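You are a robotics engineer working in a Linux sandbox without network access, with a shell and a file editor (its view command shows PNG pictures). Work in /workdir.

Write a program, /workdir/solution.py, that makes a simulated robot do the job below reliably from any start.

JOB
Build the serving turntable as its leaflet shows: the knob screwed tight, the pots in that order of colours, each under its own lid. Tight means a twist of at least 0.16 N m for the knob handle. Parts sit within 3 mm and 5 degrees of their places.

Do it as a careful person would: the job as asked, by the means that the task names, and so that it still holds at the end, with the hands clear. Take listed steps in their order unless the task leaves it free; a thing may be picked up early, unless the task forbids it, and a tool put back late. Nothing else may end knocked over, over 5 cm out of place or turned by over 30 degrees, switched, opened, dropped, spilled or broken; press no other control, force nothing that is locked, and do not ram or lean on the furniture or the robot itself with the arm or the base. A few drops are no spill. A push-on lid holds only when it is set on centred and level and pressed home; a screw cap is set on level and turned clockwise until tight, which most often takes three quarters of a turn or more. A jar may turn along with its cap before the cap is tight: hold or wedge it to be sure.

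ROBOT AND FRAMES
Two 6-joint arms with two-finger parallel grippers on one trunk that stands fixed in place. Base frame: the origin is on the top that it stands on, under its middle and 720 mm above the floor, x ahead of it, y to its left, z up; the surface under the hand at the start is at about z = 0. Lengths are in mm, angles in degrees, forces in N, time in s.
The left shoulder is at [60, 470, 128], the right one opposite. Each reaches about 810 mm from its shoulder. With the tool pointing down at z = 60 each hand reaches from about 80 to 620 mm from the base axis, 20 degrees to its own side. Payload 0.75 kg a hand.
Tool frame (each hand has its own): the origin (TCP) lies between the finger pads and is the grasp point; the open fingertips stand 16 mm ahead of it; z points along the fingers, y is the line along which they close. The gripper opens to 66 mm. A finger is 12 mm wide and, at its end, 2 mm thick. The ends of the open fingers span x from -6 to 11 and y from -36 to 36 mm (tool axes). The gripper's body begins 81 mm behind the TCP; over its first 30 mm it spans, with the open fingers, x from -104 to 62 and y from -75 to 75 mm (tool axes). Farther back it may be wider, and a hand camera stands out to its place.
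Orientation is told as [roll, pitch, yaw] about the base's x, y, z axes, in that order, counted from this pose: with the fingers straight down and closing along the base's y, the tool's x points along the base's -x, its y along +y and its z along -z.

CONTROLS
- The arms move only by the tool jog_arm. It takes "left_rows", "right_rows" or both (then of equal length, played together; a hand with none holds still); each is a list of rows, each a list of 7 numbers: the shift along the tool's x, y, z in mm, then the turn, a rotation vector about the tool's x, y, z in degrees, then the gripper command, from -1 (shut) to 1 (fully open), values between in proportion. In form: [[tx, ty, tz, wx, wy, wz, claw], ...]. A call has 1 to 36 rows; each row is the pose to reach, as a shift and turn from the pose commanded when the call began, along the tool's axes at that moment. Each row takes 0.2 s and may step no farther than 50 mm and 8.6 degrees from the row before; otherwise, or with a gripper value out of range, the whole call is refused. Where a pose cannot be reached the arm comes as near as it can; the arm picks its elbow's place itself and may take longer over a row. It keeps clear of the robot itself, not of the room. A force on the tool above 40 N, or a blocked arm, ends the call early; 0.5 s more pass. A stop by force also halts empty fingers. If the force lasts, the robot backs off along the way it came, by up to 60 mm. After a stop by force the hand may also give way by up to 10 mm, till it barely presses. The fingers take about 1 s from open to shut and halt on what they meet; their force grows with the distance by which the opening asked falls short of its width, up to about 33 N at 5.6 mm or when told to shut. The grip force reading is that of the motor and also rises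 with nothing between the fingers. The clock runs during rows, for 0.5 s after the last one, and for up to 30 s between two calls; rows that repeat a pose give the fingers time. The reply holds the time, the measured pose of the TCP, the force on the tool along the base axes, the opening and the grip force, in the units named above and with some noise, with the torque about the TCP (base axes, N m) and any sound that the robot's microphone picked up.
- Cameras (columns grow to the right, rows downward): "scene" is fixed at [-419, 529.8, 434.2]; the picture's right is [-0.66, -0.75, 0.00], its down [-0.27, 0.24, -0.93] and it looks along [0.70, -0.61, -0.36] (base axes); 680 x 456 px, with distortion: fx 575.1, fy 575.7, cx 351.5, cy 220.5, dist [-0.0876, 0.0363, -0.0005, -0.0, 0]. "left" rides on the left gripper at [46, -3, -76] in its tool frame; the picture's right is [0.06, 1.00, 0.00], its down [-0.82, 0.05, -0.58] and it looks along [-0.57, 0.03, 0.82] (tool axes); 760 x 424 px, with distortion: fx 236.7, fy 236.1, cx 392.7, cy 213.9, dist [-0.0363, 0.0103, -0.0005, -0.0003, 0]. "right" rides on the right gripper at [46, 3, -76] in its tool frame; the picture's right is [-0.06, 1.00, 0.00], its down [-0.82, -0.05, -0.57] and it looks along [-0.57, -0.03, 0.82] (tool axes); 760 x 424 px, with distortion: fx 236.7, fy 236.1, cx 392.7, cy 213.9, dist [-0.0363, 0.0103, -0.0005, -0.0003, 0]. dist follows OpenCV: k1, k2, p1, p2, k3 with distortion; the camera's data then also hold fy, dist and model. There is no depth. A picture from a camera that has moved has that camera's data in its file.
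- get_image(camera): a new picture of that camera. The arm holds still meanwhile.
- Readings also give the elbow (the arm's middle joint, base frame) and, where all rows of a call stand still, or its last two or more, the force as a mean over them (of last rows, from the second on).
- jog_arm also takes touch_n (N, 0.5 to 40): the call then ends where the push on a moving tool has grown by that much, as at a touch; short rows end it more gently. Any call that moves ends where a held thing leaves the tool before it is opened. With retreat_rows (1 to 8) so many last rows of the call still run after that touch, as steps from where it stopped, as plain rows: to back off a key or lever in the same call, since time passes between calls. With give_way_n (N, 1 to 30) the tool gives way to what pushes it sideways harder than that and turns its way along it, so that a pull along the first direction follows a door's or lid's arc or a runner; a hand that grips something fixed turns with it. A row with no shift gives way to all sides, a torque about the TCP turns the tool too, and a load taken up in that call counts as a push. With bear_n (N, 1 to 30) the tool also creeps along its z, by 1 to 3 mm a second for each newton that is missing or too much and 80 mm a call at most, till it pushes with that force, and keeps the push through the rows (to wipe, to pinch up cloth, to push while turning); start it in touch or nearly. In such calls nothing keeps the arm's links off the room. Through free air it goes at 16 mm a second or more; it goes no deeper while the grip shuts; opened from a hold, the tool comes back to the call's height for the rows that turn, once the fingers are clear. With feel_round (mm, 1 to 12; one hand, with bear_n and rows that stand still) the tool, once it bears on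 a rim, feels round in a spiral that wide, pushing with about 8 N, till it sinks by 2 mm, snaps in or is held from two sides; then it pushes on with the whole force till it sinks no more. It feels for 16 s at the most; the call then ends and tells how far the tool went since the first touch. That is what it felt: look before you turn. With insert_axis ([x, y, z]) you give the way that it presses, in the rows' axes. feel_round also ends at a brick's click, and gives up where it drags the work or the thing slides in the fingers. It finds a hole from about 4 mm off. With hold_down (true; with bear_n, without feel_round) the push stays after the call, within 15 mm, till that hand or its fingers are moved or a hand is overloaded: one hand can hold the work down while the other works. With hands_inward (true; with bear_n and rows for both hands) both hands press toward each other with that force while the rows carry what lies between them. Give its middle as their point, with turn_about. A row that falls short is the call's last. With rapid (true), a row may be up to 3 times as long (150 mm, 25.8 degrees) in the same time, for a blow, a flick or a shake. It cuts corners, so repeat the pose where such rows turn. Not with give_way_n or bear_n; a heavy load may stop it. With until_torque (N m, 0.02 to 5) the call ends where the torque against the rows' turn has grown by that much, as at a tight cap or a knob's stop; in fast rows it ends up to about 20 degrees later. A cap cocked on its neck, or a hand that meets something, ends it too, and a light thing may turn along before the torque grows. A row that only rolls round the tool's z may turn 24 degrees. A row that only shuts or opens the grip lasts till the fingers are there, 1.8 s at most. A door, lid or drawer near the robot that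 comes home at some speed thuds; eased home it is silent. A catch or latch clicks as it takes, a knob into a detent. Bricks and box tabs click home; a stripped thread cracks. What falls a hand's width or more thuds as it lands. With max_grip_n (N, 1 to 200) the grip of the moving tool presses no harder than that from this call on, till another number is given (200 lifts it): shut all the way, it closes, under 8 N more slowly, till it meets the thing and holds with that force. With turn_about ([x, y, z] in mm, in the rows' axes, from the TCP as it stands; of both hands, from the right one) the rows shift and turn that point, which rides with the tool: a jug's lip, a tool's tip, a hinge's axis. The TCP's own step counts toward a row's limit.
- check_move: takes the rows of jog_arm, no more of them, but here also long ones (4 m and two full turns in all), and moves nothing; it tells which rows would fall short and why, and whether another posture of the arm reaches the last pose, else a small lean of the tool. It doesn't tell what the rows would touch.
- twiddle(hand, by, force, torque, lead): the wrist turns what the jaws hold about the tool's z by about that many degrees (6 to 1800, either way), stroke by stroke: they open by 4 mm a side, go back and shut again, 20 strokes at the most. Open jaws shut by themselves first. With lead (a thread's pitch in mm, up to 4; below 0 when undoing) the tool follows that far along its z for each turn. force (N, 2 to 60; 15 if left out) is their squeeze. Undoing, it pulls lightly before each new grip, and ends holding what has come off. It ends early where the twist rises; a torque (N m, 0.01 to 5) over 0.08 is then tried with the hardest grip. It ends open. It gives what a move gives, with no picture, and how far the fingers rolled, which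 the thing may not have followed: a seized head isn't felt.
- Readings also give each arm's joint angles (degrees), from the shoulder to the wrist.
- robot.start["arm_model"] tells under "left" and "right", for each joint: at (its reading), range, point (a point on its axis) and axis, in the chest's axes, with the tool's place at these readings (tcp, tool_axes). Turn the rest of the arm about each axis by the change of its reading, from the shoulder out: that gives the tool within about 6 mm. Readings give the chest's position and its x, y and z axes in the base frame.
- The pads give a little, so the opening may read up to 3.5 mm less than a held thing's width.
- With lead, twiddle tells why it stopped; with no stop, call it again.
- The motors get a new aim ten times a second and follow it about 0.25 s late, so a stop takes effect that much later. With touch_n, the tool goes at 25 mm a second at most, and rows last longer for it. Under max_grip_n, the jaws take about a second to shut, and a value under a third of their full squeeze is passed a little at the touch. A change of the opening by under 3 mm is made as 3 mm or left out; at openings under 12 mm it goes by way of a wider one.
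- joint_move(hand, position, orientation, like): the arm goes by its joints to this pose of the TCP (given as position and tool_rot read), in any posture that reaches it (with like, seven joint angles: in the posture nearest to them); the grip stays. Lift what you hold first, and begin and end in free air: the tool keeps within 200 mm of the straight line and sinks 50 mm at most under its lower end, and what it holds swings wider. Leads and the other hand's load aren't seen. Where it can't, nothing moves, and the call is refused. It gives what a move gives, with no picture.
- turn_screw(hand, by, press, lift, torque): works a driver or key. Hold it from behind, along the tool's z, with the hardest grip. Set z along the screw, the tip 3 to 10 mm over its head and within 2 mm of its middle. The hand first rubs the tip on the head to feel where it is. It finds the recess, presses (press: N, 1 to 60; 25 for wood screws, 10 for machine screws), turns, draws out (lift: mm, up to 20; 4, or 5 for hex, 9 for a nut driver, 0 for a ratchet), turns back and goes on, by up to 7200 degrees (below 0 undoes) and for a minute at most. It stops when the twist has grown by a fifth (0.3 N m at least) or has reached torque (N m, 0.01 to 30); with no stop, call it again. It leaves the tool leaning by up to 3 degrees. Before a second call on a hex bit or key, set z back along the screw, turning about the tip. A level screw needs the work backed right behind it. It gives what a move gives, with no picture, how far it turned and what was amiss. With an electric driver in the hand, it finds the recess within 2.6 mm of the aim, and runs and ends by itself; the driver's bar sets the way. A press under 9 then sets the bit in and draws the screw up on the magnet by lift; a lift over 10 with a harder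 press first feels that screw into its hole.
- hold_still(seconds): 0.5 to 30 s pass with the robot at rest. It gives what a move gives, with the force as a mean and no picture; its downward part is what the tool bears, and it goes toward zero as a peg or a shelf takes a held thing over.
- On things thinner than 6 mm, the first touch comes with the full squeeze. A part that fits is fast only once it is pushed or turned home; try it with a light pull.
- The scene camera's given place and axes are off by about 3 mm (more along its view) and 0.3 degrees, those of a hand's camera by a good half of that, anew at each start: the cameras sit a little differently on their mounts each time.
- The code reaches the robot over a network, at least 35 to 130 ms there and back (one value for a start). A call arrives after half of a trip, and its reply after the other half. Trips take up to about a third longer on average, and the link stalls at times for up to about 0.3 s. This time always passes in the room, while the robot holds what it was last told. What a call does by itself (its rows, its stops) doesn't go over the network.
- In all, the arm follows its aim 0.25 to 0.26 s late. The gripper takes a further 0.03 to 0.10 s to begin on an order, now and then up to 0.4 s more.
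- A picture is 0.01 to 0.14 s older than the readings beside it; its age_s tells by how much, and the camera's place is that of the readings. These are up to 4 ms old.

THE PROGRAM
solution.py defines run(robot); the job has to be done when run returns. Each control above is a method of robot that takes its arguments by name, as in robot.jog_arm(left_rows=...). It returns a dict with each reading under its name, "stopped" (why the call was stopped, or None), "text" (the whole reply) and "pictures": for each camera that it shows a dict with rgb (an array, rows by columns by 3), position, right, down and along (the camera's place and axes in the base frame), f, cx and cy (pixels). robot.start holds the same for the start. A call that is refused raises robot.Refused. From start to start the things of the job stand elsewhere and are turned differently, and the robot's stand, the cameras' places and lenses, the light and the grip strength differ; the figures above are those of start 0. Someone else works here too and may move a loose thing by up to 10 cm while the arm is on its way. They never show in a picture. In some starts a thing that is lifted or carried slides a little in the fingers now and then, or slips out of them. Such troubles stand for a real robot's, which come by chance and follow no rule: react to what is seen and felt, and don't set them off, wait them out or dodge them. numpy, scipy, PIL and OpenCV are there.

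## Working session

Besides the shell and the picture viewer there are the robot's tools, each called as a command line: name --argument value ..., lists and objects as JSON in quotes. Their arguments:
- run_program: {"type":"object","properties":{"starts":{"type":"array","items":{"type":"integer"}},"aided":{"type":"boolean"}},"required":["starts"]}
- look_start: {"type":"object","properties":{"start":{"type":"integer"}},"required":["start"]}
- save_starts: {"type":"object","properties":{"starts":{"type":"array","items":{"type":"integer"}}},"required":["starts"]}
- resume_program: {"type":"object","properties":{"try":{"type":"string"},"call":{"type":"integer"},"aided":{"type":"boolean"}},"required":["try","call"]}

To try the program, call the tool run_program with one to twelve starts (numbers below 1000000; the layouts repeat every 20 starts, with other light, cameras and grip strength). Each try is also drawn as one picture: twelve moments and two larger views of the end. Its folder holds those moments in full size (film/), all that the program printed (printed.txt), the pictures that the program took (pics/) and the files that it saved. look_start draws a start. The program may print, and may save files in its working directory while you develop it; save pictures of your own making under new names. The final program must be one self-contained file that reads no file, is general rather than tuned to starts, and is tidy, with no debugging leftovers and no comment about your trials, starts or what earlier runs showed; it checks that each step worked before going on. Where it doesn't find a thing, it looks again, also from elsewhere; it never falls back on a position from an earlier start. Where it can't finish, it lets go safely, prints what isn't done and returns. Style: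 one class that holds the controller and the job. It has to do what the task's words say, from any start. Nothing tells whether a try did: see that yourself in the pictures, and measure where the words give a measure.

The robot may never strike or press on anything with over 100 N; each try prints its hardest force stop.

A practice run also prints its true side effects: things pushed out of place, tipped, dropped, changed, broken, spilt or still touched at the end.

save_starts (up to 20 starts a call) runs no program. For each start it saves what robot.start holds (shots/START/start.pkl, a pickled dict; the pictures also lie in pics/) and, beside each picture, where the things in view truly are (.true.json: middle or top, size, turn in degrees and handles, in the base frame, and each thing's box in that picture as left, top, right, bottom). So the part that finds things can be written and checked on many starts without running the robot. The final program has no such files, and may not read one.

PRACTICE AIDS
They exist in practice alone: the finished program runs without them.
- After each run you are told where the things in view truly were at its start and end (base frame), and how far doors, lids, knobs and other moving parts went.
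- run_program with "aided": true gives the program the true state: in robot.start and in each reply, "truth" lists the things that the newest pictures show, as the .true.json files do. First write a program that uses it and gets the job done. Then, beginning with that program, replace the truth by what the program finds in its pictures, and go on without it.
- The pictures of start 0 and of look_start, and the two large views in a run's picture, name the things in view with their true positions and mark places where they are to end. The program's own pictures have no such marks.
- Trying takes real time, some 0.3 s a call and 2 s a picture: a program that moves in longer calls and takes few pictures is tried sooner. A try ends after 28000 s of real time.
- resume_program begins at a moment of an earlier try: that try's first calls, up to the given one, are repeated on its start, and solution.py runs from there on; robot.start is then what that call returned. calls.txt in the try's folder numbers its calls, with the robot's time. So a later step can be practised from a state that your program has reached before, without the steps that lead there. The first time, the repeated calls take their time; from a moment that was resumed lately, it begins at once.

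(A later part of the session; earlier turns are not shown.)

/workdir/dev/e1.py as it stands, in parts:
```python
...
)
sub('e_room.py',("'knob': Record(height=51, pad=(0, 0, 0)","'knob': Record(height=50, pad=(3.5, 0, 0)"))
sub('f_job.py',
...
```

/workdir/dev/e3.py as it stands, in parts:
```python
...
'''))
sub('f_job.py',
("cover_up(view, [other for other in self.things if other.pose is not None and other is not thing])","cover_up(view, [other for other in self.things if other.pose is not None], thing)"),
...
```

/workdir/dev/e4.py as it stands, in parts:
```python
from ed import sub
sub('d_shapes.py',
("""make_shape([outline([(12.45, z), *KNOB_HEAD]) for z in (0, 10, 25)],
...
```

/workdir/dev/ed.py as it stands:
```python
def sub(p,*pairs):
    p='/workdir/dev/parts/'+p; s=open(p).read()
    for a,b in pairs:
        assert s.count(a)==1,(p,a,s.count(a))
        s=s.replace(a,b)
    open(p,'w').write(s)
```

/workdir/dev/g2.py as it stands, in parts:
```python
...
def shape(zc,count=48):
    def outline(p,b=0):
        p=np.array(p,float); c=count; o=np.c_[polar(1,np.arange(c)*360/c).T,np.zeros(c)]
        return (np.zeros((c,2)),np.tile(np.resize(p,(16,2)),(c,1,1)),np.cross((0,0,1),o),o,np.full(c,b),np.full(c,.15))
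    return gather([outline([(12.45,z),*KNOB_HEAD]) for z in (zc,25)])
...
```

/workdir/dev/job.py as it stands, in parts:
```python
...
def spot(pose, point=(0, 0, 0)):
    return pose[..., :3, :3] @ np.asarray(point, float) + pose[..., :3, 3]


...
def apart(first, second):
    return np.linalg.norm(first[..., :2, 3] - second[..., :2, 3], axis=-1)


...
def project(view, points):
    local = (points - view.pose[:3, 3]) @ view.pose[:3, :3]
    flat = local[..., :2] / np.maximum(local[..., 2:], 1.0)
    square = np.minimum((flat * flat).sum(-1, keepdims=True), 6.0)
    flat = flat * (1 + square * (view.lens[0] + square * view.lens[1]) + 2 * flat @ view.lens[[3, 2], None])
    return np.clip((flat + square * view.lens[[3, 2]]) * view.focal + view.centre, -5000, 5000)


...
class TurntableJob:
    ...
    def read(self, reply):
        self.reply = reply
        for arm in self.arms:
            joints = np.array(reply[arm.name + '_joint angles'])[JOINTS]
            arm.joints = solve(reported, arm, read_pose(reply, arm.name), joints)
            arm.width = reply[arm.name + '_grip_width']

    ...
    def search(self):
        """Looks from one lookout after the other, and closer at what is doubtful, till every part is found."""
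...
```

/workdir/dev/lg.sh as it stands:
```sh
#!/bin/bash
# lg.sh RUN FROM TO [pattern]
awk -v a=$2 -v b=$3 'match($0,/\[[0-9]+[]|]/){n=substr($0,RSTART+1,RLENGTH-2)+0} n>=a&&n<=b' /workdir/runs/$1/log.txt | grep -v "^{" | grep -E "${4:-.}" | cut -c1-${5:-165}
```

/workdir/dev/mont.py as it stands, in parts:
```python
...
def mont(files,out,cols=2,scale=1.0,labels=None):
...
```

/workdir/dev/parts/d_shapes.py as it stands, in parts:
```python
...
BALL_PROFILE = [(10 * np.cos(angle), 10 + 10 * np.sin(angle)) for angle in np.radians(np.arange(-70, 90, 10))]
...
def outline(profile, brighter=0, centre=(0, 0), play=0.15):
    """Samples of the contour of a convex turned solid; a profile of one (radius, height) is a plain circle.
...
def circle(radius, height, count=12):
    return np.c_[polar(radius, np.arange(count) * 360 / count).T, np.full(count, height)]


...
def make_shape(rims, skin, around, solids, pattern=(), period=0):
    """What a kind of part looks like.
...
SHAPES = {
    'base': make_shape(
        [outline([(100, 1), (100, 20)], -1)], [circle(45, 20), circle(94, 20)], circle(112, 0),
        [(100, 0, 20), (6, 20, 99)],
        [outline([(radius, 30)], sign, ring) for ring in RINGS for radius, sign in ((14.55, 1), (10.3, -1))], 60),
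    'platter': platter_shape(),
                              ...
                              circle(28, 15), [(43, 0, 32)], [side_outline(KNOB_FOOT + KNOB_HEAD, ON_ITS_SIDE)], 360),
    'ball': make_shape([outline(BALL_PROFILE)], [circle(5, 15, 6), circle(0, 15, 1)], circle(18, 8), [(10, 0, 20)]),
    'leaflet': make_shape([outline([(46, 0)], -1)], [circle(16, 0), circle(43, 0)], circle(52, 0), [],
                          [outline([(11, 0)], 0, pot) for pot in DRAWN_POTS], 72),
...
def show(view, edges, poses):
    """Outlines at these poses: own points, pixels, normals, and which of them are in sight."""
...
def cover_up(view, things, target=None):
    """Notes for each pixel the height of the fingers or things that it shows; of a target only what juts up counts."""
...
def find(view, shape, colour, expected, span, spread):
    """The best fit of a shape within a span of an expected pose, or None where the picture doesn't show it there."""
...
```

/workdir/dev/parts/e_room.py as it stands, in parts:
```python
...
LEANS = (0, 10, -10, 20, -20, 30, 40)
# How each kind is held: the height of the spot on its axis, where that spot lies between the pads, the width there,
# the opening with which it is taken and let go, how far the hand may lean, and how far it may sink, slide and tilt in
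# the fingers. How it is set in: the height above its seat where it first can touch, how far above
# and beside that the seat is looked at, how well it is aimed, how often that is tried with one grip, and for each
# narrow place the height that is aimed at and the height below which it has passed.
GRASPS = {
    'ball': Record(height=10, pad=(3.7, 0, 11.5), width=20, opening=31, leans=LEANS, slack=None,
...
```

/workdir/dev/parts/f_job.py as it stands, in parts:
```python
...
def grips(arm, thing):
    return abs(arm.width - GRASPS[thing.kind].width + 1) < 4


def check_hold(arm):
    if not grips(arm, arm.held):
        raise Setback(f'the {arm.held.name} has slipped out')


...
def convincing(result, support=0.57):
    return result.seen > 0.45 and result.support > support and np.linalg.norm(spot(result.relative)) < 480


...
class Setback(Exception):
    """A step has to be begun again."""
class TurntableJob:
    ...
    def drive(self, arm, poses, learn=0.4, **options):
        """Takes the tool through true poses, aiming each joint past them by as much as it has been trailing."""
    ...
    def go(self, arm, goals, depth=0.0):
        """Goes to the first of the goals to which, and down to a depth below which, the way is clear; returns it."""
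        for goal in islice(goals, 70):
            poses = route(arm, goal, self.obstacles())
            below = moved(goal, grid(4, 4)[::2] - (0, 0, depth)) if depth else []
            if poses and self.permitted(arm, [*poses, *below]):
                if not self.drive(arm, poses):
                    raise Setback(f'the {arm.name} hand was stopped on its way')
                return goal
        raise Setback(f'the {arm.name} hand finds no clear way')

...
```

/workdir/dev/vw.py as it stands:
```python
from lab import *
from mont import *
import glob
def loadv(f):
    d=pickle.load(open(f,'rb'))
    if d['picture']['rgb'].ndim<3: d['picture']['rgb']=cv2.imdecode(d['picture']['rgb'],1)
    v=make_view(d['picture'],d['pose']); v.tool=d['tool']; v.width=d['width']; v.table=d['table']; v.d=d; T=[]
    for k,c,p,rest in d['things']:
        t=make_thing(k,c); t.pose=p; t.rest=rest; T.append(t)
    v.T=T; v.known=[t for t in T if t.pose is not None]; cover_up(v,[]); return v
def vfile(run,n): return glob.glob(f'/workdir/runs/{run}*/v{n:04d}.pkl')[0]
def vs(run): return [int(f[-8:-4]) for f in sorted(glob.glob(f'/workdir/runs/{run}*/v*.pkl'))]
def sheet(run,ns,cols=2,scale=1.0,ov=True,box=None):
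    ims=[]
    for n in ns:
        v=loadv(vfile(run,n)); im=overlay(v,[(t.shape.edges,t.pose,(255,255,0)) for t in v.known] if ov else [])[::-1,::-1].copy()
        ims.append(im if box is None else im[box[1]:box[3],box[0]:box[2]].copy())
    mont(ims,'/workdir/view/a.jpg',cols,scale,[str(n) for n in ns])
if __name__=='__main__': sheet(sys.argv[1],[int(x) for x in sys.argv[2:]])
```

```bash
cd /workdir/dev; cat mont.py; cat > t1.py <<'E'
from vw import *
ims=[]
for run,n in (('026_start7',90),('026_start7',68),('026_start7',118)):
    v=loadv(vfile(run,n))
    for t in [t for t in v.T if t.kind=='ball' and t.pose is not None][:6]:
        u=project(v,spot(t.pose,(0,0,10))[None])[0].round().astype(int)
        if not(30<u[0]<730 and 30<u[1]<394): continue
        im=v.picture['rgb'][u[1]-30:u[1]+30,u[0]-30:u[0]+30,::-1]
        ims.append(cv2.resize(im,None,fx=4,fy=4,interpolation=cv2.INTER_CUBIC))
mont(ims,'/workdir/view/a.jpg',6,1.0,[str(i) for i in range(len(ims))])
E
python t1.py
```

```text
import cv2,numpy as np,sys
def mont(files,out,cols=2,scale=1.0,labels=None):
    ims=[cv2.imread(f) if isinstance(f,str) else f for f in files]
    ims=[cv2.resize(i,None,fx=scale,fy=scale,interpolation=cv2.INTER_AREA if scale<1 else cv2.INTER_CUBIC) for i in ims]
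    h=max(i.shape[0] for i in ims); w=max(i.shape[1] for i in ims)
    o=[]
    for k,(f,i) in enumerate(zip(files,ims)):
        i=cv2.copyMakeBorder(i,0,h-i.shape[0],0,w-i.shape[1],0)
        t=labels[k] if labels else (f.split('/')[-1][:-4] if isinstance(f,str) else str(k))
        cv2.putText(i,t,(5,h-8),0,0.55,(0,255,255),1,cv2.LINE_AA); o.append(i)
    while len(o)%cols: o.append(np.zeros((h,w,3),np.uint8))
    cv2.imwrite(out,np.vstack([np.hstack(o[r:r+cols]) for r in range(0,len(o),cols)]),[cv2.IMWRITE_JPEG_QUALITY,92])
if __name__=='__main__':
    mont(sys.argv[4:],sys.argv[1],int(sys.argv[2]),float(sys.argv[3]))
def crop(f,x0,y0,x1,y1,s,flip=False):
    i=(cv2.imread(f) if isinstance(f,str) else f)[max(0,y0):y1,max(0,x0):x1]
    if flip: i=i[::-1,::-1]
    return cv2.resize(i,None,fx=s,fy=s,interpolation=cv2.INTER_CUBIC)
```

View /workdir/view/a.jpg

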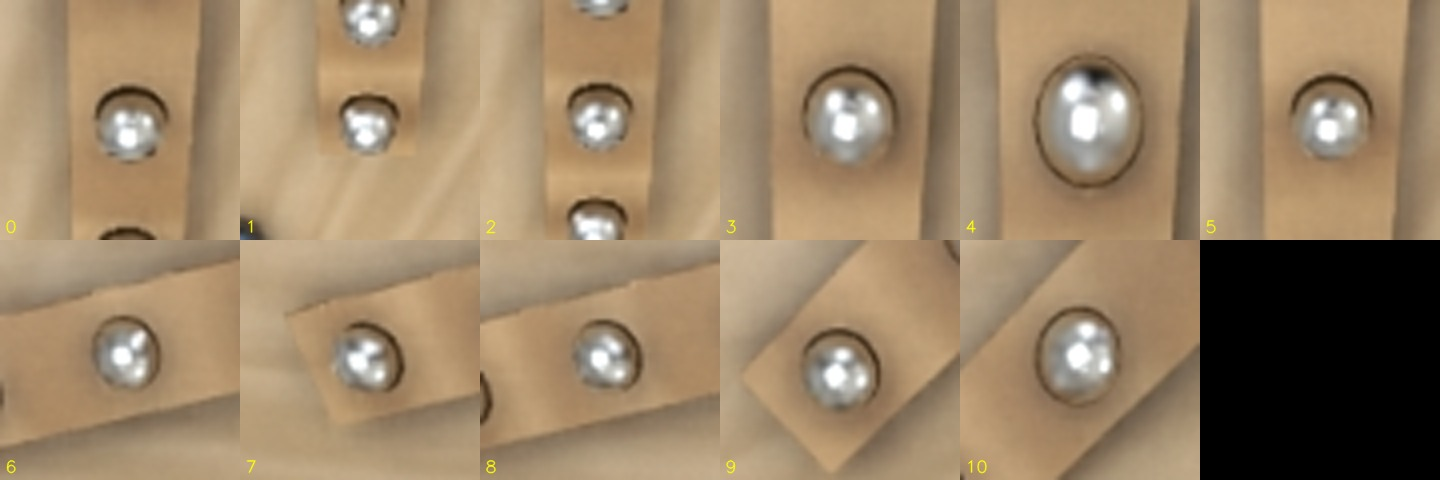

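```bash
cd /workdir/dev; cat > t2.py <<'E'
import glob,re,numpy as np,collections
R=collections.defaultdict(list)
for d in sorted(glob.glob('/workdir/runs/02[0126]*')):
    L=open(d+'/log.txt').read().split('\n')
    k=next((i for i,l in enumerate(L) if l.startswith('{')),None)
    if k is None: continue
    a,b=L[k].split('} '); T=eval(a+'}'); B=eval(b)
    for l in L[:k]:
        m=re.search(r'(FIND|see) ([a-z ]+?) (FALLEN )?\[([^\]]+)\] seen (\S+) sup (\S+) like (\S+)',l)
        if not m or m[2]=='base': continue
        p=np.array(m[4].split(),float)[:2]
        dist=min(np.linalg.norm(p-q) for q in (B if m[2]=='ball' else [T[m[2]]]))
        R[m[2].split()[-1],dist<15].append((float(m[5]),float(m[6]),float(m[7])))
for k in sorted(R):
    a=np.array(R[k]); a=a[a[:,0]>.45]
    if not len(a): continue
    print(k,len(a),'sup',np.percentile(a[:,1],[0,10,50,90,100]).round(2),'like',np.percentile(a[:,2],[0,10,50,90,100]).round(2),'sum',np.percentile(a[:,1]+a[:,2],[0,10,50,90,100]).round(2))
    if not k[1]: print('   ',[tuple(x[1:]) for x in a.tolist()][:40])
E
python t2.py
```

```text
('ball', np.False_) 73 sup [0.53 0.54 0.68 0.83 0.83] like [0.33 0.44 0.55 0.61 0.74] sum [0.98 1.09 1.14 1.37 1.41]
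    [(0.55, 0.74), (0.72, 0.56), (0.72, 0.56), (0.59, 0.59), (0.55, 0.58), (0.55, 0.58), (0.55, 0.58), (0.55, 0.58), (0.55, 0.58), (0.76, 0.61), (0.76, 0.61), (0.76, 0.61), (0.76, 0.61), (0.76, 0.61), (0.69, 0.62), (0.57, 0.52), (0.57, 0.52), (0.57, 0.52), (0.57, 0.52), (0.57, 0.52), (0.79, 0.62), (0.79, 0.56), (0.79, 0.56), (0.79, 0.56), (0.79, 0.56), (0.72, 0.33), (0.53, 0.58), (0.68, 0.57), (0.68, 0.57), (0.6, 0.53), (0.6, 0.53), (0.6, 0.53), (0.6, 0.53), (0.6, 0.53), (0.6, 0.53), (0.65, 0.44), (0.65, 0.44), (0.65, 0.44), (0.65, 0.44), (0.65, 0.44)]
('ball', np.True_) 286 sup [0.53 0.57 0.68 0.79 0.91] like [0.48 0.78 0.85 0.88 0.89] sum [1.25 1.4  1.51 1.62 1.76]
('knob', np.False_) 1 sup [0.52 0.52 0.52 0.52 0.52] like [0.56 0.56 0.56 0.56 0.56] sum [1.08 1.08 1.08 1.08 1.08]
    [(0.52, 0.56)]
('knob', np.True_) 67 sup [0.6  0.67 0.78 0.9  0.92] like [0.57 0.6  0.67 0.7  0.73] sum [1.22 1.32 1.44 1.57 1.61]
('leaflet', np.True_) 31 sup [0.81 0.93 0.96 0.97 0.97] like [0.69 0.72 0.76 0.79 0.81] sum [1.5  1.66 1.73 1.75 1.77]
('lid', np.False_) 8 sup [0.51 0.52 0.61 0.7  0.73] like [0.36 0.37 0.58 0.62 0.64] sum [0.9  1.   1.14 1.32 1.37]
    [(0.61, 0.58), (0.51, 0.6), (0.69, 0.61), (0.73, 0.64), (0.53, 0.59), (0.52, 0.38), (0.61, 0.55), (0.69, 0.36)]
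('lid', np.True_) 300 sup [0.52 0.73 0.87 0.93 0.93] like [0.35 0.64 0.73 0.85 0.88] sum [1.02 1.41 1.58 1.76 1.81]
('platter', np.True_) 86 sup [0.5  0.59 0.84 0.9  0.92] like [0.42 0.56 0.66 0.74 0.77] sum [0.97 1.2  1.5  1.62 1.65]
('pot', np.True_) 325 sup [0.51 0.54 0.73 0.92 0.95] like [0.43 0.55 0.71 0.82 0.88] sum [1.04 1.18 1.42 1.69 1.81]
```

```bash
cd /workdir/dev; cat > t2.py <<'E'
import glob,re,numpy as np,collections
for d in sorted(glob.glob('/workdir/runs/02[0126]*')):
    L=open(d+'/log.txt').read().split('\n')
    k=next((i for i,l in enumerate(L) if l.startswith('{')),None)
    if k is None: continue
    a,b=L[k].split('} '); T=eval(a+'}'); B=eval(b); last=None; lo=[]
    print(d[14:],B)
    for i,l in enumerate(L):
        if ' look ' in l: look=l.split('look ')[1]
        m=re.search(r'\[(\d+)\|.*(FIND|see) (ball) \[([^\]]+)\] seen (\S+) sup (\S+) like (\S+)',l)
        if not m: continue
        p=np.array(m[4].split(),float)
        dist=min(np.linalg.norm(p[:2]-q) for q in B)
        if i>k:
            lo.append(float(m[7])); continue
        s=(m[1],m[2],p[:2].round().tolist(),m[6],m[7])
        if (dist>15 or float(m[7])<.75) and s!=last: print('   ','TRUE ' if dist<15 else 'false',*s,'from',look, min(T,key=lambda n:np.linalg.norm(p[:2]-T[n])) if min(np.linalg.norm(p[:2]-q) for q in T.values())<40 else '')
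        last=s
    print('    later like',np.percentile(lo,[0,5,25,50]).round(2))
E
python t2.py
```

```text
020_start0 [(148, 181), (147, 233), (154, 125), (143, 285), (157, 72), (139, 336)]
    false 39 FIND [128.0, -290.0] 0.55 0.74 from left [271.5  71.4 231.3] 
    TRUE  45 see [142.0, 281.0] 0.72 0.74 from left [139.3 210.9 272.9] 
    TRUE  54 see [152.0, 124.0] 0.62 0.71 from right [ 118.8 -323.8  160.7] 
    false 73 FIND [569.0, 366.0] 0.72 0.56 from left [230.8 430.5 259.5] 
    false 75 FIND [548.0, 370.0] 0.72 0.56 from left [391.8 400.  219.7] 
    later like [0.64 0.68 0.82 0.85]
020_start19 [(173, 144), (202, 243), (159, 96), (188, 196), (218, 295), (144, 49)]
    TRUE  36 see [218.0, 295.0] 0.76 0.58 from right [ 139.  -209.6  271.7] 
    later like [0.75 0.8  0.84 0.86]
021_start2 [(173, 94), (169, 146), (168, 250), (165, 302), (169, 198), (163, 353)]
    false 34 FIND [554.0, -178.0] 0.59 0.59 from right [ 281.5 -299.5  240.4] 
    false 41 FIND [495.0, 341.0] 0.55 0.58 from left [411.1 238.9 230. ] 
    false 43 FIND [572.0, 493.0] 0.76 0.61 from left [279.8 300.1 240. ] 
    TRUE  52 see [169.0, 249.0] 0.83 0.51 from right [  98.8 -284.2  161.2] 
    false 52 see [170.0, 180.0] 0.69 0.62 from right [  98.8 -284.2  161.2] 
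    TRUE  52 see [167.0, 358.0] 0.76 0.68 from right [  98.8 -284.2  161.2] 
    later like [0.75 0.77 0.84 0.86]
021_start4 [(193, 100), (187, 151), (179, 201), (174, 255), (168, 304), (161, 357)]
    false 53 FIND [688.0, 371.0] 0.57 0.52 from left [410.1 240.7 230.3] 
    false 55 FIND [504.0, 465.0] 0.79 0.62 from left [280.6 299.6 240.5] 
    false 55 FIND [570.0, 440.0] 0.79 0.56 from left [280.6 299.6 240.5] 
    false 57 see [511.0, 446.0] 0.72 0.33 from left [139.8 210.1 271.3] 
    false 63 see [499.0, 462.0] 0.53 0.58 from left [451.  449.4 171.4] 
    false 63 FIND [552.0, 412.0] 0.68 0.57 from left [451.  449.4 171.4] 
    TRUE  65 FIND [187.0, 152.0] 0.76 0.69 from left [161.6 358.2 169.7] 
    later like [0.78 0.79 0.82 0.84]
022_start6 [(81, 112), (112, 262), (135, 364), (125, 315), (100, 212), (90, 163)]
    TRUE  30 FIND [113.0, 262.0] 0.61 0.72 from right [268.  -68.9 231. ] 
    false 43 FIND [578.0, 496.0] 0.60 0.53 from left [279.5 299.9 238.3] 
    TRUE  51 see [114.0, 264.0] 0.67 0.71 from left [139.5 357.  171.2] 
    later like [0.75 0.78 0.84 0.86]
022_start7 [(147, 129), (161, 79), (134, 179), (107, 279), (94, 329), (121, 229)]
    false 43 FIND [618.0, 507.0] 0.65 0.44 from left [280.3 299.8 239.5] 
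    later like [0.73 0.76 0.84 0.86]
022_start8 [(191, 444), (190, 393), (184, 187), (186, 291), (186, 239), (187, 341)]
    TRUE  43 FIND [191.0, 392.0] 0.71 0.70 from left [279.5 300.1 240.7] 
    false 43 FIND [614.0, 514.0] 0.54 0.44 from left [279.5 300.1 240.7] 
    false 50 see [192.0, 462.0] 0.78 0.34 from right [ 100.6 -285.4  160. ] 
    TRUE  50 see [185.0, 187.0] 0.82 0.48 from right [ 100.6 -285.4  160. ] 
    TRUE  53 see [190.0, 393.0] 0.76 0.55 from left [185.3 288.5 172. ] 
    later like [0.76 0.8  0.83 0.84]
022_start9 [(193, 83), (183, 135), (171, 238), (177, 186), (166, 291), (159, 342)]
    false 43 FIND [578.0, 426.0] 0.83 0.55 from left [280.  300.5 237.8] 
    later like [0.68 0.7  0.82 0.86]
026_start10 [(119, 138), (109, 189), (140, 36), (128, 86), (100, 240), (91, 290)]
    TRUE  45 FIND [131.0, 84.0] 0.61 0.57 from right [268.8 -71.  230.9] 
    false 59 FIND [213.0, -304.0] 0.53 0.56 from left [269.2  72.5 230.3] white lid
    false 59 FIND [235.0, -155.0] 0.65 0.39 from left [269.2  72.5 230.3] blue lid
    false 65 FIND [573.0, 496.0] 0.68 0.46 from left [277.5 304.  241. ] 
    TRUE  73 see [92.0, 289.0] 0.73 0.73 from right [  96.8 -171.9  160.3] 
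    later like [0.75 0.77 0.8  0.84]
026_start6 [(78, 112), (111, 262), (136, 365), (103, 213), (123, 313), (89, 162)]
    false 59 FIND [129.0, -117.0] 0.52 0.46 from left [271.1  71.9 230.1] blue lid
    false 65 FIND [578.0, 495.0] 0.83 0.51 from left [280.3 299.5 238.2] 
    TRUE  73 see [100.0, 204.0] 0.74 0.51 from right [  94.4 -310.4  160.9] 
    TRUE  87 FIND [114.0, 264.0] 0.69 0.69 from left [138.7 358.8 172.4] 
    later like [0.74 0.78 0.83 0.85]
026_start9 [(184, 135), (193, 84), (166, 291), (177, 186), (171, 238), (158, 340)]
    false 65 FIND [579.0, 376.0] 0.76 0.56 from left [280.2 300.6 238.7] 
    later like [0.52 0.69 0.84 0.86]
```

```bash
cd /workdir/dev; cat > t3.py <<'E'
from vw import *
import re
S={p:make_shape([outline(BALL_PROFILE,play=p)],[circle(5,15,6),circle(0,15,1)],circle(18,8),[(10,0,20)]) for p in (.15,.3,.5)}
out={p:[] for p in S}
for run in ('026_start6','026_start9','026_start10','022_start8','021_start2'):
    ns=vs(run)
    for n in ns[20:50]:
        v=loadv(vfile(run,n))
        if v.d['held']: continue
        for t in v.T:
            if t.kind=='ball' and t.pose is not None and np.linalg.norm(spot(v.pose)-spot(t.pose))<230:
                cover_up(v,v.known,t)
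                if show(v,t.shape.edges,t.pose)[3].mean()<.6: continue
                R={p:find(v,S[p],'steel',t.pose,12,(50,50,.3,.3,.3,1)) for p in S}
                for p,r in R.items(): out[p].append((t.rest[2,3],)+((r.support,r.likeness,apart(r.pose,t.pose)) if r else (0,0,np.nan)))
for p in S:
    a=np.array(out[p])
    for h in (11,22):
        b=a[a[:,0]==h]; print(p,h,len(b),'none',(b[:,1]==0).sum(),'sup',np.percentile(b[b[:,1]>0,1],[0,5,25,50]).round(2).tolist(),'like',np.percentile(b[b[:,1]>0,2],[0,5,25,50]).round(2).tolist(),'d',np.nanpercentile(b[:,3],[50,90,100]).round(1).tolist())
E
time python t3.py
```

```text
0.15 11 58 none 0 sup [0.56, 0.57, 0.64, 0.7] like [0.74, 0.78, 0.83, 0.85] d [1.9, 2.9, 5.4]
0.15 22 51 none 2 sup [0.57, 0.62, 0.72, 0.76] like [0.72, 0.76, 0.83, 0.84] d [0.9, 1.6, 2.4]
0.3 11 58 none 0 sup [0.6, 0.64, 0.72, 0.79] like [0.74, 0.78, 0.83, 0.85] d [1.9, 2.9, 5.5]
0.3 22 51 none 0 sup [0.57, 0.6, 0.79, 0.83] like [0.73, 0.75, 0.82, 0.84] d [0.9, 1.7, 3.4]
0.5 11 58 none 0 sup [0.56, 0.68, 0.76, 0.83] like [0.75, 0.78, 0.83, 0.85] d [1.9, 2.9, 5.5]
0.5 22 51 none 0 sup [0.64, 0.7, 0.83, 0.87] like [0.72, 0.75, 0.81, 0.84] d [1.0, 1.7, 3.5]
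real	0m10.396s
user	0m10.187s
sys	0m0.221s
```

```bash
cd /workdir/dev; cp -r parts parts_026; python - <<'E'
from ed import sub
sub('d_shapes.py',("""    'ball': make_shape([outline(BALL_PROFILE)], [circle(5, 15, 6), circle(0, 15, 1)], circle(18, 8), [(10, 0, 20)]),
""","""    'ball': make_shape([outline(BALL_PROFILE, play=0.35)], [circle(5, 15, 6), circle(0, 15, 1)], circle(18, 8),
                       [(10, 0, 20)]),
"""))
sub('f_job.py',("""    return result.seen > 0.45 and result.support > support and np.linalg.norm(spot(result.relative)) < 480
""",'''    """Whether a fit leaves no doubt. A ball's outline is faint and common, so it has to tell by its colour."""
    plain = result.likeness > 0.66 if result.shape is SHAPES['ball'] else result.support > support
    return plain and result.seen > 0.45 and np.linalg.norm(spot(result.relative)) < 480
'''),
("""                if not self.drive(arm, poses):
                    raise Setback(f'the {arm.name} hand was stopped on its way')
""","""                if not self.drive(arm, poses):
                    check_hold(arm)
                    raise Setback(f'the {arm.name} hand was stopped on its way')
"""),
("""    if not grips(arm, arm.held):
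        raise Setback(f'the {arm.held.name} has slipped out')""","""    if arm.held and not grips(arm, arm.held):
        raise Setback(f'the {arm.held.name} has slipped out')"""))
sub('e_room.py',("""# How each kind is held: the height of the spot on its axis, where that spot lies between the pads, the width there,
# the opening with which it is taken and let go, how far the hand may lean, and how far it may sink, slide and tilt in
# the fingers. How it is set in: the height above its seat where it first can touch, how far above
# and beside that the seat is looked at, how well it is aimed, how often that is tried with one grip, and for each
# narrow place the height that is aimed at and the height below which it has passed.
""","""# How each kind is held: the height of the spot on its axis, where that spot lies between the pads, the width there,
# the opening with which it is taken and let go, how far the hand may lean, and how far it may sink, slide and tilt in
# the fingers. How it is set in: the height above its seat where it first can touch, how far above and beside that the
# seat is looked at, how well it is aimed, how often that is tried with one grip, and for each narrow place the height
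# that is aimed at and the height below which it has passed.
"""))
E
./use.sh; cat ../solution.py
```

```text
import sys; sys.path.insert(0,'/workdir/dev')
import lab
def run(robot): lab.full(robot)
```

run_program --starts '[11,12,13,14]'

```text
start 11: the program ran to its end; ended at 894 s after 569 calls; force stops 0; side effects: none; picture: runs/027_start11/film.png
truly, at the start (base frame, mm): turntable base middle [369.0, -4.0, 50.0], turned -90.0 degrees; steel ball middle [159.0, 305.0, 21.0], turned -81.0 degrees; steel ball middle [167.0, 254.0, 21.0], turned -81.0 degrees; steel ball middle [175.0, 202.0, 21.0], turned -81.0 degrees; steel ball middle [183.0, 151.0, 21.0], turned -81.0 degrees; steel ball middle [191.0, 100.0, 21.0], turned -81.0 degrees; steel ball middle [199.0, 48.0, 21.0], turned -81.0 degrees; platter middle [352.0, 270.0, 22.0], turned -89.0 degrees; relish pot middle [399.0, -178.0, 21.0], turned -74.0 degrees; pot lid middle [146.0, -352.0, 16.0], turned -54.0 degrees; relish pot middle [540.0, -176.0, 21.0], turned -91.0 degrees; pot lid middle [152.0, -122.0, 16.0], turned -125.0 degrees; relish pot middle [298.0, -179.0, 21.0], turned -76.0 degrees; pot lid middle [239.0, -373.0, 16.0], turned -59.0 degrees; relish pot middle [510.0, -278.0, 21.0], turned -105.0 degrees; pot lid middle [186.0, -255.0, 16.0], turned -85.0 degrees
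truly, at the end (base frame, mm): turntable base middle [351.0, -29.0, 50.0], turned -130.0 degrees; platter middle [351.0, -29.0, 64.0], turned -107.0 degrees; relish pot middle [394.0, 34.0, 73.0], turned 113.0 degrees; pot lid middle [395.0, 34.0, 102.0], turned -148.0 degrees; relish pot middle [305.0, 32.0, 73.0], turned 178.0 degrees; pot lid middle [306.0, 31.0, 102.0], turned 109.0 degrees; relish pot middle [279.0, -53.0, 73.0], turned -68.0 degrees; pot lid middle [280.0, -53.0, 102.0], turned -150.0 degrees; relish pot middle [353.0, -106.0, 73.0], turned -58.0 degrees; pot lid middle [186.0, -255.0, 16.0], turned -85.0 degrees; relish pot middle [426.0, -50.0, 73.0], turned -91.0 degrees; pot lid middle [291.0, -277.0, 16.0], turned -93.0 degrees; knob handle middle [351.0, -29.0, 114.0], turned -143.0 degrees; rosette middle [220.0, 530.0, 8.0], turned -90.0 degrees; ceiling beam middle [320.0, 591.0, 15.0], turned 0.0 degrees; ball block middle [177.0, 175.0, 8.0], turned -81.0 degrees
[206] Setback: the platter is not where it was
  [228] jog_arm STOP stopped in row 6 (left hand): the held thing left the tool; the commanded pose is now the measured one
[229] Setback: the platter has slipped out
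[549] Setback: the hand did not get round the yellow pot
  [557] jog_arm STOP e arm can: row 24 (row 24: joint 6 at its end (1 is at the shoulder); short by 8.0 mm and 5.0 degrees) right j
[561] Setback: the right hand finds no clear way
[562] Setback: the right hand finds no clear way
[563] Setback: the right hand finds no clear way
[564] Setback: the right hand finds no clear way
[565] Setback: the right hand finds no clear way
[566] Setback: the right hand finds no clear way
[567] Setback: the right hand finds no clear way
[568] Setback: the right hand finds no clear way
Not done, as there were too many setbacks. Not placed: red lid, green lid. 
Setback: the right hand finds no clear way

start 12: the program ran to its end; ended at 779 s after 546 calls; force stops 0; side effects: none; picture: runs/027_start12/film.png
truly, at the start (base frame, mm): turntable base middle [350.0, -75.0, 50.0], turned -89.0 degrees; steel ball middle [169.0, 351.0, 21.0], turned -86.0 degrees; steel ball middle [172.0, 299.0, 21.0], turned -86.0 degrees; steel ball middle [176.0, 248.0, 21.0], turned -86.0 degrees; steel ball middle [180.0, 196.0, 21.0], turned -86.0 degrees; steel ball middle [183.0, 144.0, 21.0], turned -86.0 degrees; steel ball middle [187.0, 92.0, 21.0], turned -86.0 degrees; platter middle [341.0, 161.0, 22.0], turned -90.0 degrees; relish pot middle [414.0, -259.0, 21.0], turned -94.0 degrees; pot lid middle [211.0, -459.0, 16.0], turned -124.0 degrees; relish pot middle [519.0, -265.0, 21.0], turned -97.0 degrees; pot lid middle [169.0, -274.0, 16.0], turned -79.0 degrees; relish pot middle [324.0, -268.0, 21.0], turned -71.0 degrees; pot lid middle [299.0, -478.0, 16.0], turned -86.0 degrees; relish pot middle [552.0, -357.0, 21.0], turned -91.0 degrees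; pot lid middle [210.0, -371.0, 16.0], turned -94.0 degrees
truly, at the end (base frame, mm): turntable base middle [351.0, -74.0, 50.0], turned -89.0 degrees; platter middle [352.0, -73.0, 64.0], turned 44.0 degrees; relish pot middle [281.0, -108.0, 73.0], turned 33.0 degrees; pot lid middle [281.0, -108.0, 102.0], turned 36.0 degrees; relish pot middle [362.0, -150.0, 73.0], turned 40.0 degrees; pot lid middle [363.0, -150.0, 102.0], turned -7.0 degrees; relish pot middle [427.0, -86.0, 73.0], turned 103.0 degrees; pot lid middle [428.0, -86.0, 102.0], turned 40.0 degrees; relish pot middle [386.0, -5.0, 73.0], turned 103.0 degrees; pot lid middle [386.0, -4.0, 102.0], turned -7.0 degrees; relish pot middle [296.0, -19.0, 73.0], turned 95.0 degrees; pot lid middle [296.0, -19.0, 102.0], turned -61.0 degrees; knob handle middle [351.0, -74.0, 114.0], turned -55.0 degrees; rosette middle [280.0, 430.0, 8.0], turned -90.0 degrees; rosette middle [220.0, 430.0, 8.0], turned -90.0 degrees; rosette middle [340.0, 430.0, 8.0], turned -90.0 degrees
[487] Setback: the white lid is not where it was
The turntable is built.

start 13: the program ran to its end; ended at 786 s after 562 calls; force stops 0; side effects: none; picture: runs/027_start13/film.png
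truly, at the start (base frame, mm): turntable base middle [327.0, -3.0, 50.0], turned -86.0 degrees; steel ball middle [133.0, 306.0, 21.0], turned -92.0 degrees; steel ball middle [132.0, 254.0, 21.0], turned -92.0 degrees; steel ball middle [130.0, 202.0, 21.0], turned -92.0 degrees; steel ball middle [128.0, 150.0, 21.0], turned -92.0 degrees; steel ball middle [126.0, 98.0, 21.0], turned -92.0 degrees; platter middle [351.0, 310.0, 22.0], turned -85.0 degrees; relish pot middle [409.0, -170.0, 21.0], turned -64.0 degrees; relish pot middle [499.0, -183.0, 21.0], turned -95.0 degrees; pot lid middle [109.0, -70.0, 16.0], turned -52.0 degrees; relish pot middle [315.0, -172.0, 21.0], turned -89.0 degrees; pot lid middle [222.0, -373.0, 16.0], turned -124.0 degrees; relish pot middle [533.0, -284.0, 21.0], turned -88.0 degrees; pot lid middle [229.0, -253.0, 16.0], turned -67.0 degrees; relish pot middle [401.0, -280.0, 21.0], turned -69.0 degrees; pot lid middle [206.0, -164.0, 16.0], turned -68.0 degrees
truly, at the end (base frame, mm): turntable base middle [315.0, -19.0, 50.0], turned -90.0 degrees; platter middle [315.0, -20.0, 64.0], turned -126.0 degrees; relish pot middle [379.0, 27.0, 73.0], turned -158.0 degrees; pot lid middle [379.0, 28.0, 102.0], turned 115.0 degrees; relish pot middle [293.0, 54.0, 73.0], turned 131.0 degrees; pot lid middle [293.0, 53.0, 102.0], turned 165.0 degrees; relish pot middle [239.0, -18.0, 73.0], turned -137.0 degrees; pot lid middle [240.0, -18.0, 102.0], turned 133.0 degrees; relish pot middle [291.0, -92.0, 73.0], turned -57.0 degrees; pot lid middle [292.0, -92.0, 102.0], turned -59.0 degrees; relish pot middle [379.0, -65.0, 73.0], turned -84.0 degrees; pot lid middle [378.0, -65.0, 102.0], turned -79.0 degrees; knob handle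 middle [315.0, -19.0, 114.0], turned -39.0 degrees; rosette middle [280.0, 530.0, 8.0], turned -90.0 degrees; rosette middle [220.0, 530.0, 8.0], turned -90.0 degrees; rosette middle [340.0, 530.0, 8.0], turned -90.0 degrees
The turntable is built.

start 14: the program ran to its end; ended at 423 s after 334 calls; force stops 0; side effects: none; picture: runs/027_start14/film.png
truly, at the start (base frame, mm): turntable base middle [350.0, 2.0, 50.0], turned -90.0 degrees; steel ball middle [204.0, 292.0, 21.0], turned -113.0 degrees; steel ball middle [184.0, 244.0, 21.0], turned -113.0 degrees; steel ball middle [164.0, 196.0, 21.0], turned -113.0 degrees; steel ball middle [143.0, 148.0, 21.0], turned -113.0 degrees; steel ball middle [123.0, 100.0, 21.0], turned -113.0 degrees; steel ball middle [103.0, 52.0, 21.0], turned -113.0 degrees; platter middle [370.0, 259.0, 22.0], turned -90.0 degrees; relish pot middle [383.0, -174.0, 21.0], turned -91.0 degrees; relish pot middle [488.0, -182.0, 21.0], turned -85.0 degrees; pot lid middle [143.0, -77.0, 16.0], turned -66.0 degrees; relish pot middle [298.0, -166.0, 21.0], turned -87.0 degrees; pot lid middle [247.0, -380.0, 16.0], turned -101.0 degrees; relish pot middle [523.0, -275.0, 21.0], turned -63.0 degrees; pot lid middle [207.0, -192.0, 16.0], turned -87.0 degrees; relish pot middle [391.0, -277.0, 21.0], turned -109.0 degrees
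truly, at the end (base frame, mm): turntable base middle [343.0, -11.0, 50.0], turned -90.0 degrees; platter middle [342.0, -13.0, 64.0], turned -114.0 degrees; relish pot middle [383.0, -174.0, 21.0], turned -91.0 degrees; relish pot middle [488.0, -182.0, 21.0], turned -85.0 degrees; pot lid middle [143.0, -77.0, 16.0], turned -66.0 degrees; relish pot middle [298.0, -166.0, 21.0], turned -87.0 degrees; pot lid middle [247.0, -380.0, 16.0], turned -101.0 degrees; relish pot middle [523.0, -275.0, 21.0], turned -63.0 degrees; pot lid middle [207.0, -192.0, 16.0], turned -87.0 degrees; relish pot middle [391.0, -277.0, 21.0], turned -109.0 degrees; pot lid middle [285.0, -244.0, 16.0], turned -105.0 degrees; knob handle middle [330.0, -22.0, 117.0], turned -78.0 degrees; ball block middle [152.0, 172.0, 8.0], turned -114.0 degrees; ceiling beam middle [320.0, 644.0, 15.0], turned 0.0 degrees; ceiling beam middle [320.0, 697.0, 15.0], turned 0.0 degrees; ceiling leaflet middle [589.0, 590.0, 133.0], turned -90.0 degrees
[267] Setback: not in its seat: knob
[304] Setback: the left hand finds no clear way
[308] Setback: the left hand finds no clear way
[312] Setback: the left hand finds no clear way
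[316] Setback: the left hand finds no clear way
[320] Setback: the left hand finds no clear way
[324] Setback: the left hand finds no clear way
[331] Setback: the knob is not where it was
Not done, as there were too many setbacks. Not placed: red pot, green pot, yellow pot, blue pot, white pot, red lid, green lid, yellow lid, blue lid, white lid, knob. The knob is not tight.
```

```bash
cd /workdir/dev; python dg.py 027; ./lg.sh 027_start11 530 570 "." 190 | grep -v "see ball" | head -70; sed -n 540,570p ../runs/027_start11/calls.txt | cut -c1-200
```

```text
027_start11 | 76:search 34 ; 206:!the platter is not where it was ; 213:search 6 ; 228:STOP the held thing left the tool ; 229:!the platter has slipped out ; 237:search 6 ; 549:!the hand did not get round the yellow pot ; 557:STOP   [557] jog_arm STOP e arm c ; 561:!the right hand finds no clear way ; 562:!the right hand finds no clear way ; 563:!the right hand finds no clear way ; 564:!the right hand finds no clear way ; 565:!the right hand finds no clear way ; 566:!the right hand finds no clear way ; 567:!the right hand finds no clear way ; 568:!the right hand finds no clear way
   ins [] refused 0 []
   twist 0.05 0.04 0.05 0.0 0.07 0.02 0.07 0.07* 0.25 0.29 0.33
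   grip []
027_start12 | 78:search 36 ; 487:!the white lid is not where it was ; 494:search 6
   ins [] refused 0 []
   twist 0.06 0.04 0.04 0.04 0.04 0.04 0.05 -0.06* 0.3 0.36 0.41
   grip ['386:blue pot[0.4, -1.0, -5.9, -0.1, 0.2]', '413:white pot[-0.4, -0.6, -5.5, 0.2, -0.6]']
027_start13 | 78:search 36
   ins ['528:red lid s1'] refused 4 ['167']
   twist 0.08 0.05 0.02 0.02 0.04 0.05 0.07 -0.04* 0.33 0.4 0.3
   grip []
027_start14 | 81:search 39 ; 267:!not in its seat: knob ; 301:search 33 ; 304:!the left hand finds no clear way ; 308:!the left hand finds no clear way ; 312:!the left hand finds no clear way ; 316:!the left hand finds no clear way ; 320:!the left hand finds no clear way ; 324:!the left hand finds no clear way ; 331:!the knob is not where it was
   ins [] refused 0 []
   twist 
   grip []
[533|777s] look right [231.8  21.6 157.2]
[533|777s]   grip white lid [ 0.1 -0.2  0.7  0.3 -0.3 -0. ] sup 0.84 w 14.6
[533|777s]   see white pot [286.   -8.6  51.8] seen 0.55 sup 0.87 like 0.83 tilt 0.0 d=[ 1.7  0.3 -0.2]
[540|786s] insert white lid at [287.6  -4.3 132. ] err [-0.1  0.2 11.1] rot [-0.2 -0.1 -0.1] w 14.6 F [5.6, 10.5, 0.9] T [-0.14, -0.04, -0.02]
[541|788s]     down at [288.4  -3.6 121.7] err [0.7 0.8 0.7] rot [-0.2  0.2  0. ] w 14.6 F [1.2, 3.1, 5.9] T [-0.17, 0.07, -0.03]
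[542|789s]     down at [288.3  -4.7 121.5] err [ 0.6 -0.3  0.5] rot [-0.  -0.4 -0. ] w 14.6 F [2.9, 5.7, 2.9] T [0.0, 0.11, 0.02]
[542|789s]   inserted True
[545|792s] look right [288.2  -5.6 146.9]
[545|792s]   see platter [360.2 -31.6  40.8] seen 0.28 sup 0.79 like 0.60 tilt 0.6 d=[ 2.4  0.3 -1.2]
[545|792s]   see white lid [286.6  -8.7  87.4] seen 0.86 sup 0.89 like 0.87 tilt 5.0 d=[-0.3 -0.9  0.4]
=== STEP 545 placed 16 real 638
[548|796s] look right [406.5 -90.4 113.3]
[548|796s]   see platter [358.2 -32.5  41.7] seen 0.37 sup 0.82 like 0.50 tilt 0.3 d=[-2.  -0.9 -0.3]
[549|799s] SETBACK the hand did not get round the yellow pot
=== STEP 550 placed 16 real 643
[553|805s] look right [408.5 -94.7 117.3]
[553|805s]   see platter [358.5 -32.4  42. ] seen 0.20 sup 0.79 like 0.48 tilt 0.2 d=[0.3 0.1 0. ]
[555|808s] shut on yellow pot lean 1 j6 49 in tool [3.9 0.3 0.2]
[556|810s]   width 55.2
  [557] jog_arm STOP e arm can: row 24 (row 24: joint 6 at its end (1 is at the shoulder); short by 8.0 mm and 5.0 degrees) right j
[561|820s] look right [284.7 -58.8 123.5]
[561|820s]   see platter [358.8 -32.   42.2] seen 0.26 sup 0.84 like 0.55 tilt 0.4 d=[0.3 0.3 0.2]
[561|820s]   see yellow lid [286.7 -56.3  87.4] seen 1.00 sup 0.93 like 0.70 tilt 3.9 d=[0.9 0.6 0.4]
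=== STEP 561 placed 16 real 678
[561|820s] SETBACK the right hand finds no clear way
=== STEP 562 placed 16 real 692
[562|830s] SETBACK the right hand finds no clear way
=== STEP 563 placed 16 real 706
[563|840s] SETBACK the right hand finds no clear way
=== STEP 564 placed 16 real 718
[564|849s] SETBACK the right hand finds no clear way
=== STEP 565 placed 16 real 731
[565|858s] SETBACK the right hand finds no clear way
=== STEP 566 placed 16 real 743
[566|868s] SETBACK the right hand finds no clear way
=== STEP 567 placed 16 real 754
[567|876s] SETBACK the right hand finds no clear way
=== STEP 568 placed 16 real 765
[568|885s] SETBACK the right hand finds no clear way
540 786.3 s jog_arm
541 787.9 s jog_arm
542 788.9 s jog_arm
543 790.3 s jog_arm
544 792.2 s jog_arm
545 792.3 s get_image
546 792.7 s check_move
547 796.4 s jog_arm
548 796.5 s get_image
549 798.6 s jog_arm
550 800.6 s jog_arm
551 801.0 s check_move
552 805.2 s jog_arm
553 805.3 s get_image
554 807.4 s jog_arm
555 808.5 s jog_arm
556 810.0 s jog_arm
557 815.5 s jog_arm
558 816.3 s joint_move
559 817.7 s jog_arm
560 819.8 s jog_arm
561 819.9 s get_image
562 830.4 s jog_arm
563 840.1 s jog_arm
564 849.1 s jog_arm
565 858.5 s jog_arm
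566 867.5 s jog_arm
567 876.0 s jog_arm
568 884.9 s jog_arm
569 894.0 s jog_arm
```

```bash
cd /workdir/dev; ./lg.sh 027_start14 195 335 "." 190 | grep -v "see ball" | grep -v "see .* \(pot\|lid\)" | head -120
```

```text
[196|260s] shut on platter lean 10 j6 1 in tool [ 4.1 -0.1 -0.6]
[197|261s]   width 37.6
[201|267s] look left [350.2  -2.7 151.5]
[201|267s]   grip platter [-0.5  0.3  0.5 -0.  -0.2  0.1] sup 0.71 w 37.6
[208|276s] insert platter at [351.3  -1.1 133.5] err [ 0.4  0.8 61. ] rot [0.2 0.1 0. ] w 37.6 F [-2.1, 3.1, -2.5] T [0.12, 0.05, -0.05]
[209|277s]     down at [350.6  -2.5 120.3] err [-0.4 -0.6 47.8] rot [0.1 0.4 0.1] w 37.6 F [0.3, -0.3, -0.3] T [0.12, 0.17, 0.05]
[210|279s]     down at [350.4  -1.7 111.4] err [-0.5  0.2 38.9] rot [0.  0.2 0. ] w 37.6 F [6.2, -11.7, -2.7] T [0.18, 0.1, -0.04]
[211|282s]     down at [351.5  -1.9  72.6] err [0.5 0.  0. ] rot [0.1 0.2 0.2] w 37.6 F [0.9, -1.3, 15.0] T [0.41, 0.12, -0.03]
[211|282s]   inserted True
[214|285s] look left [352.8  -3.  115.9]
[214|285s]   see platter [349.1   2.1  41.9] seen 1.12 sup 0.79 like 0.57 tilt 0.1 d=[ 0.3 -0.2 -0.1]
=== STEP 214 placed 7 real 201
[219|293s] look right [350.3   6.4 112. ]
[219|293s]   see platter [349.2   1.7  41.4] seen 1.10 sup 0.83 like 0.55 tilt 0.1 d=[ 0.  -0.4 -0.6]
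[225|301s] shut on platter lean 0 j6 -1 in tool [ 3.9  0.3 -0.2]
[226|303s]   width 37.3
[231|309s] look right [343.   -8.8 117.9]
[231|309s]   see platter [340.9 -11.4  41.4] seen 1.14 sup 0.83 like 0.60 tilt 0.1 d=[ 0.3  0.2 -0.6]
=== STEP 231 placed 7 real 218
[234|313s] look right [ 404.6 -350.5   82.7]
[234|313s]   see knob [ 402.5 -352.2   -3.2] seen 1.00 sup 0.71 like 0.67 tilt 0.1 d=[ 1.6 -0.8 -3.2]
[241|321s] shut on knob lean 0 j6 -1 in tool [ 3.9  0.1 -0.1]
[242|323s]   width 30.4
[246|329s] look right [342.4  -8.3 163.3]
[246|329s]   grip knob [ 0.2  0.  -2.8  0.   0.   0. ] sup 0.65 w 30.4
[246|329s]   see platter [340.7 -11.2  41.5] seen 0.95 sup 0.82 like 0.70 tilt 0.3 d=[-0.1  0.2 -0.5]
[253|337s] insert knob at [342.6  -7.7 154.5] err [0.1 0.3 5.8] rot [-0.   0.4  0.5] w 30.4 F [-1.6, -6.1, -2.1] T [0.05, -0.07, -0.01]
[254|338s]     down at [342.4  -7.6 149.3] err [-0.2  0.4  0.6] rot [-0.  -0.3  0.1] w 30.4 F [6.4, 9.5, 4.2] T [-0.2, 0.12, 0.03]
[254|338s]   inserted True
[258|342s] look right [342.1  -7.2 178.5]
[258|342s]   see platter [340.8 -11.3  41.3] seen 1.19 sup 0.83 like 0.69 tilt 0.3 d=[ 0.  -0.1 -0.7]
[261|344s] look right [336.  -19.9 205. ]
[261|344s]   see platter [340.7 -11.3  41.3] seen 1.43 sup 0.85 like 0.71 tilt 0.4 d=[-0.1  0.  -0.7]
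[264|348s] look right [336.3 -17.4 201. ]
[264|348s]   see platter [341.1 -11.1  41.2] seen 1.40 sup 0.83 like 0.68 tilt 0.2 d=[ 0.4  0.2 -0.8]
[267|353s] look right [336.2 -18.  197.4]
[267|353s]   see platter [340.8 -11.6  41.1] seen 1.38 sup 0.79 like 0.72 tilt 0.2 d=[-0.2 -0.5 -0.9]
[267|353s] SETBACK not in its seat: knob
=== STEP 268 placed 7 real 248
[271|358s] look right [319.3 -45.2 259.9]
[271|358s]   see platter [340.6 -11.7  41.4] seen 1.72 sup 0.86 like 0.74 tilt 0.5 d=[-0.2 -0.1 -0.6]
[271|358s]   see knob FALLEN [329.9 -26.3  95.4] seen 1.00 sup 0.50 like 0.46 tilt 0.1 d=[-10.9 -14.7  -0.6]
[271|358s]   FIND knob [ 306.6 -137.8   -0. ] seen 0.21 sup 0.62 like 0.49 tilt 0.0
[274|360s] look right [319.2 -46.4 251.3]
[274|360s]   see platter [340.9 -11.5  41.3] seen 1.81 sup 0.84 like 0.75 tilt 0.4 d=[ 0.1  0.1 -0.7]
[277|364s] look right [269.4 -70.4 228.7]
[277|364s]   see platter [340.8 -11.3  41.4] seen 1.67 sup 0.81 like 0.73 tilt 0.3 d=[-0.1  0.3 -0.6]
[282|371s] look left [271.1  70.5 228.3]
[282|371s]   see platter [341.  -11.2  41.7] seen 1.50 sup 0.82 like 0.72 tilt 0.2 d=[ 0.2  0.1 -0.3]
[287|378s] look right [ 370.3 -130.6  211.8]
[287|378s]   see platter [340.9 -11.4  41.5] seen 1.28 sup 0.78 like 0.64 tilt 0.2 d=[ 0.1 -0.2 -0.5]
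[292|384s] look left [369.4 127.8 206.7]
[292|384s]   see platter [340.5 -11.5  41.3] seen 1.19 sup 0.71 like 0.64 tilt 0.1 d=[-0.4 -0.  -0.7]
[292|384s]   FIND knob FALLEN [514.9 497.8   0.2] seen 0.50 sup 0.55 like 0.43 tilt 0.0
[295|389s] look left [454.6 493.7 159.6]
[295|389s]   see platter none
[295|389s]   see knob none
[295|389s]   FIND knob [428.5 680.7  -0.6] seen 1.00 sup 0.51 like 0.50 tilt 0.1
[298|392s] look left [427.8 680.2 158.1]
[298|392s]   see platter none
[298|392s]   see knob none
[298|392s]   FIND knob [513.9 678.7   0.9] seen 1.00 sup 0.57 like 0.39 tilt 0.1
[301|395s] look left [514.4 678.2 157.4]
[301|395s]   see platter none
[301|395s]   see knob FALLEN [519.9 674.1  -0.7] seen 1.00 sup 0.67 like 0.43 tilt 0.0 d=[ 6.1 -4.6 -0.7]
[301|395s] searched in 33 calls
order ('white', 'blue', 'yellow', 'green', 'red')
errors [ 0.6 -0.1 -0.  -1.5 -0.3 -1.4 -2.1  0.1  1.3  0.2  0.3 -0.  -0.2  0.1 -0.2 -0.4 -0.  -0.1] [-0.3 -0.6  0.3  0.7  1.2  0.7  2.1 -0.1  0.1 -0.1  0.3  0.1 -0.2 -0.3  0.1 -0.3 -0.2 -0.2]
[304|397s] look left [464.3 648.9 162.6]
[304|397s]   see knob FALLEN [536.4 678.6   0.4] seen 1.00 sup 0.66 like 0.29 tilt 0.1 d=[16.4  4.4  0.4]
[304|397s] SETBACK the left hand finds no clear way
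=== STEP 305 placed 7 real 277
[308|400s] look left [481.7 653.8 157.2]
[308|400s]   see knob FALLEN [523.2 679.5   0.4] seen 1.00 sup 0.71 like 0.31 tilt 0.0 d=[-13.2   0.9   0.4]
[308|400s] SETBACK the left hand finds no clear way
=== STEP 309 placed 7 real 279
[312|403s] look left [467.6 654.8 160. ]
[312|403s]   see knob FALLEN [526.1 679.1   1. ] seen 1.00 sup 0.63 like 0.38 tilt 0.1 d=[ 2.9 -0.4  1. ]
[312|403s] SETBACK the left hand finds no clear way
=== STEP 313 placed 7 real 282
[316|406s] look left [470.2 654.8 159.7]
[316|406s]   see knob FALLEN [526.3 678.8   0.8] seen 1.00 sup 0.54 like 0.49 tilt 0.1 d=[ 0.2 -0.3  0.8]
[316|406s] SETBACK the left hand finds no clear way
=== STEP 317 placed 7 real 284
[320|409s] look left [471.5 652.7 158.6]
[320|409s]   see knob FALLEN [526.8 677.7  -0.4] seen 1.00 sup 0.59 like 0.47 tilt 0.1 d=[ 0.4 -1.  -0.4]
[320|409s] SETBACK the left hand finds no clear way
=== STEP 321 placed 7 real 286
[324|413s] look left [471.1 654.4 159.6]
[324|413s]   see knob FALLEN [543.1 679.4   0.6] seen 1.00 sup 0.66 like 0.47 tilt 0.0 d=[16.4  1.7  0.6]
[324|413s] SETBACK the left hand finds no clear way
=== STEP 325 placed 7 real 288
[328|416s] look left [486.5 656.4 157.5]
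[328|416s]   see knob none
[331|419s] look left [486.4 656.5 225.4]
[331|419s]   see knob none
[331|419s] SETBACK the knob is not where it was
```

```bash
cd /workdir/dev; python - <<'E'
from vw import *
sheet('027_start14',[246,258,261,264,267,292],2,1.0,ov=False)
E
```

```text
(no output)
```

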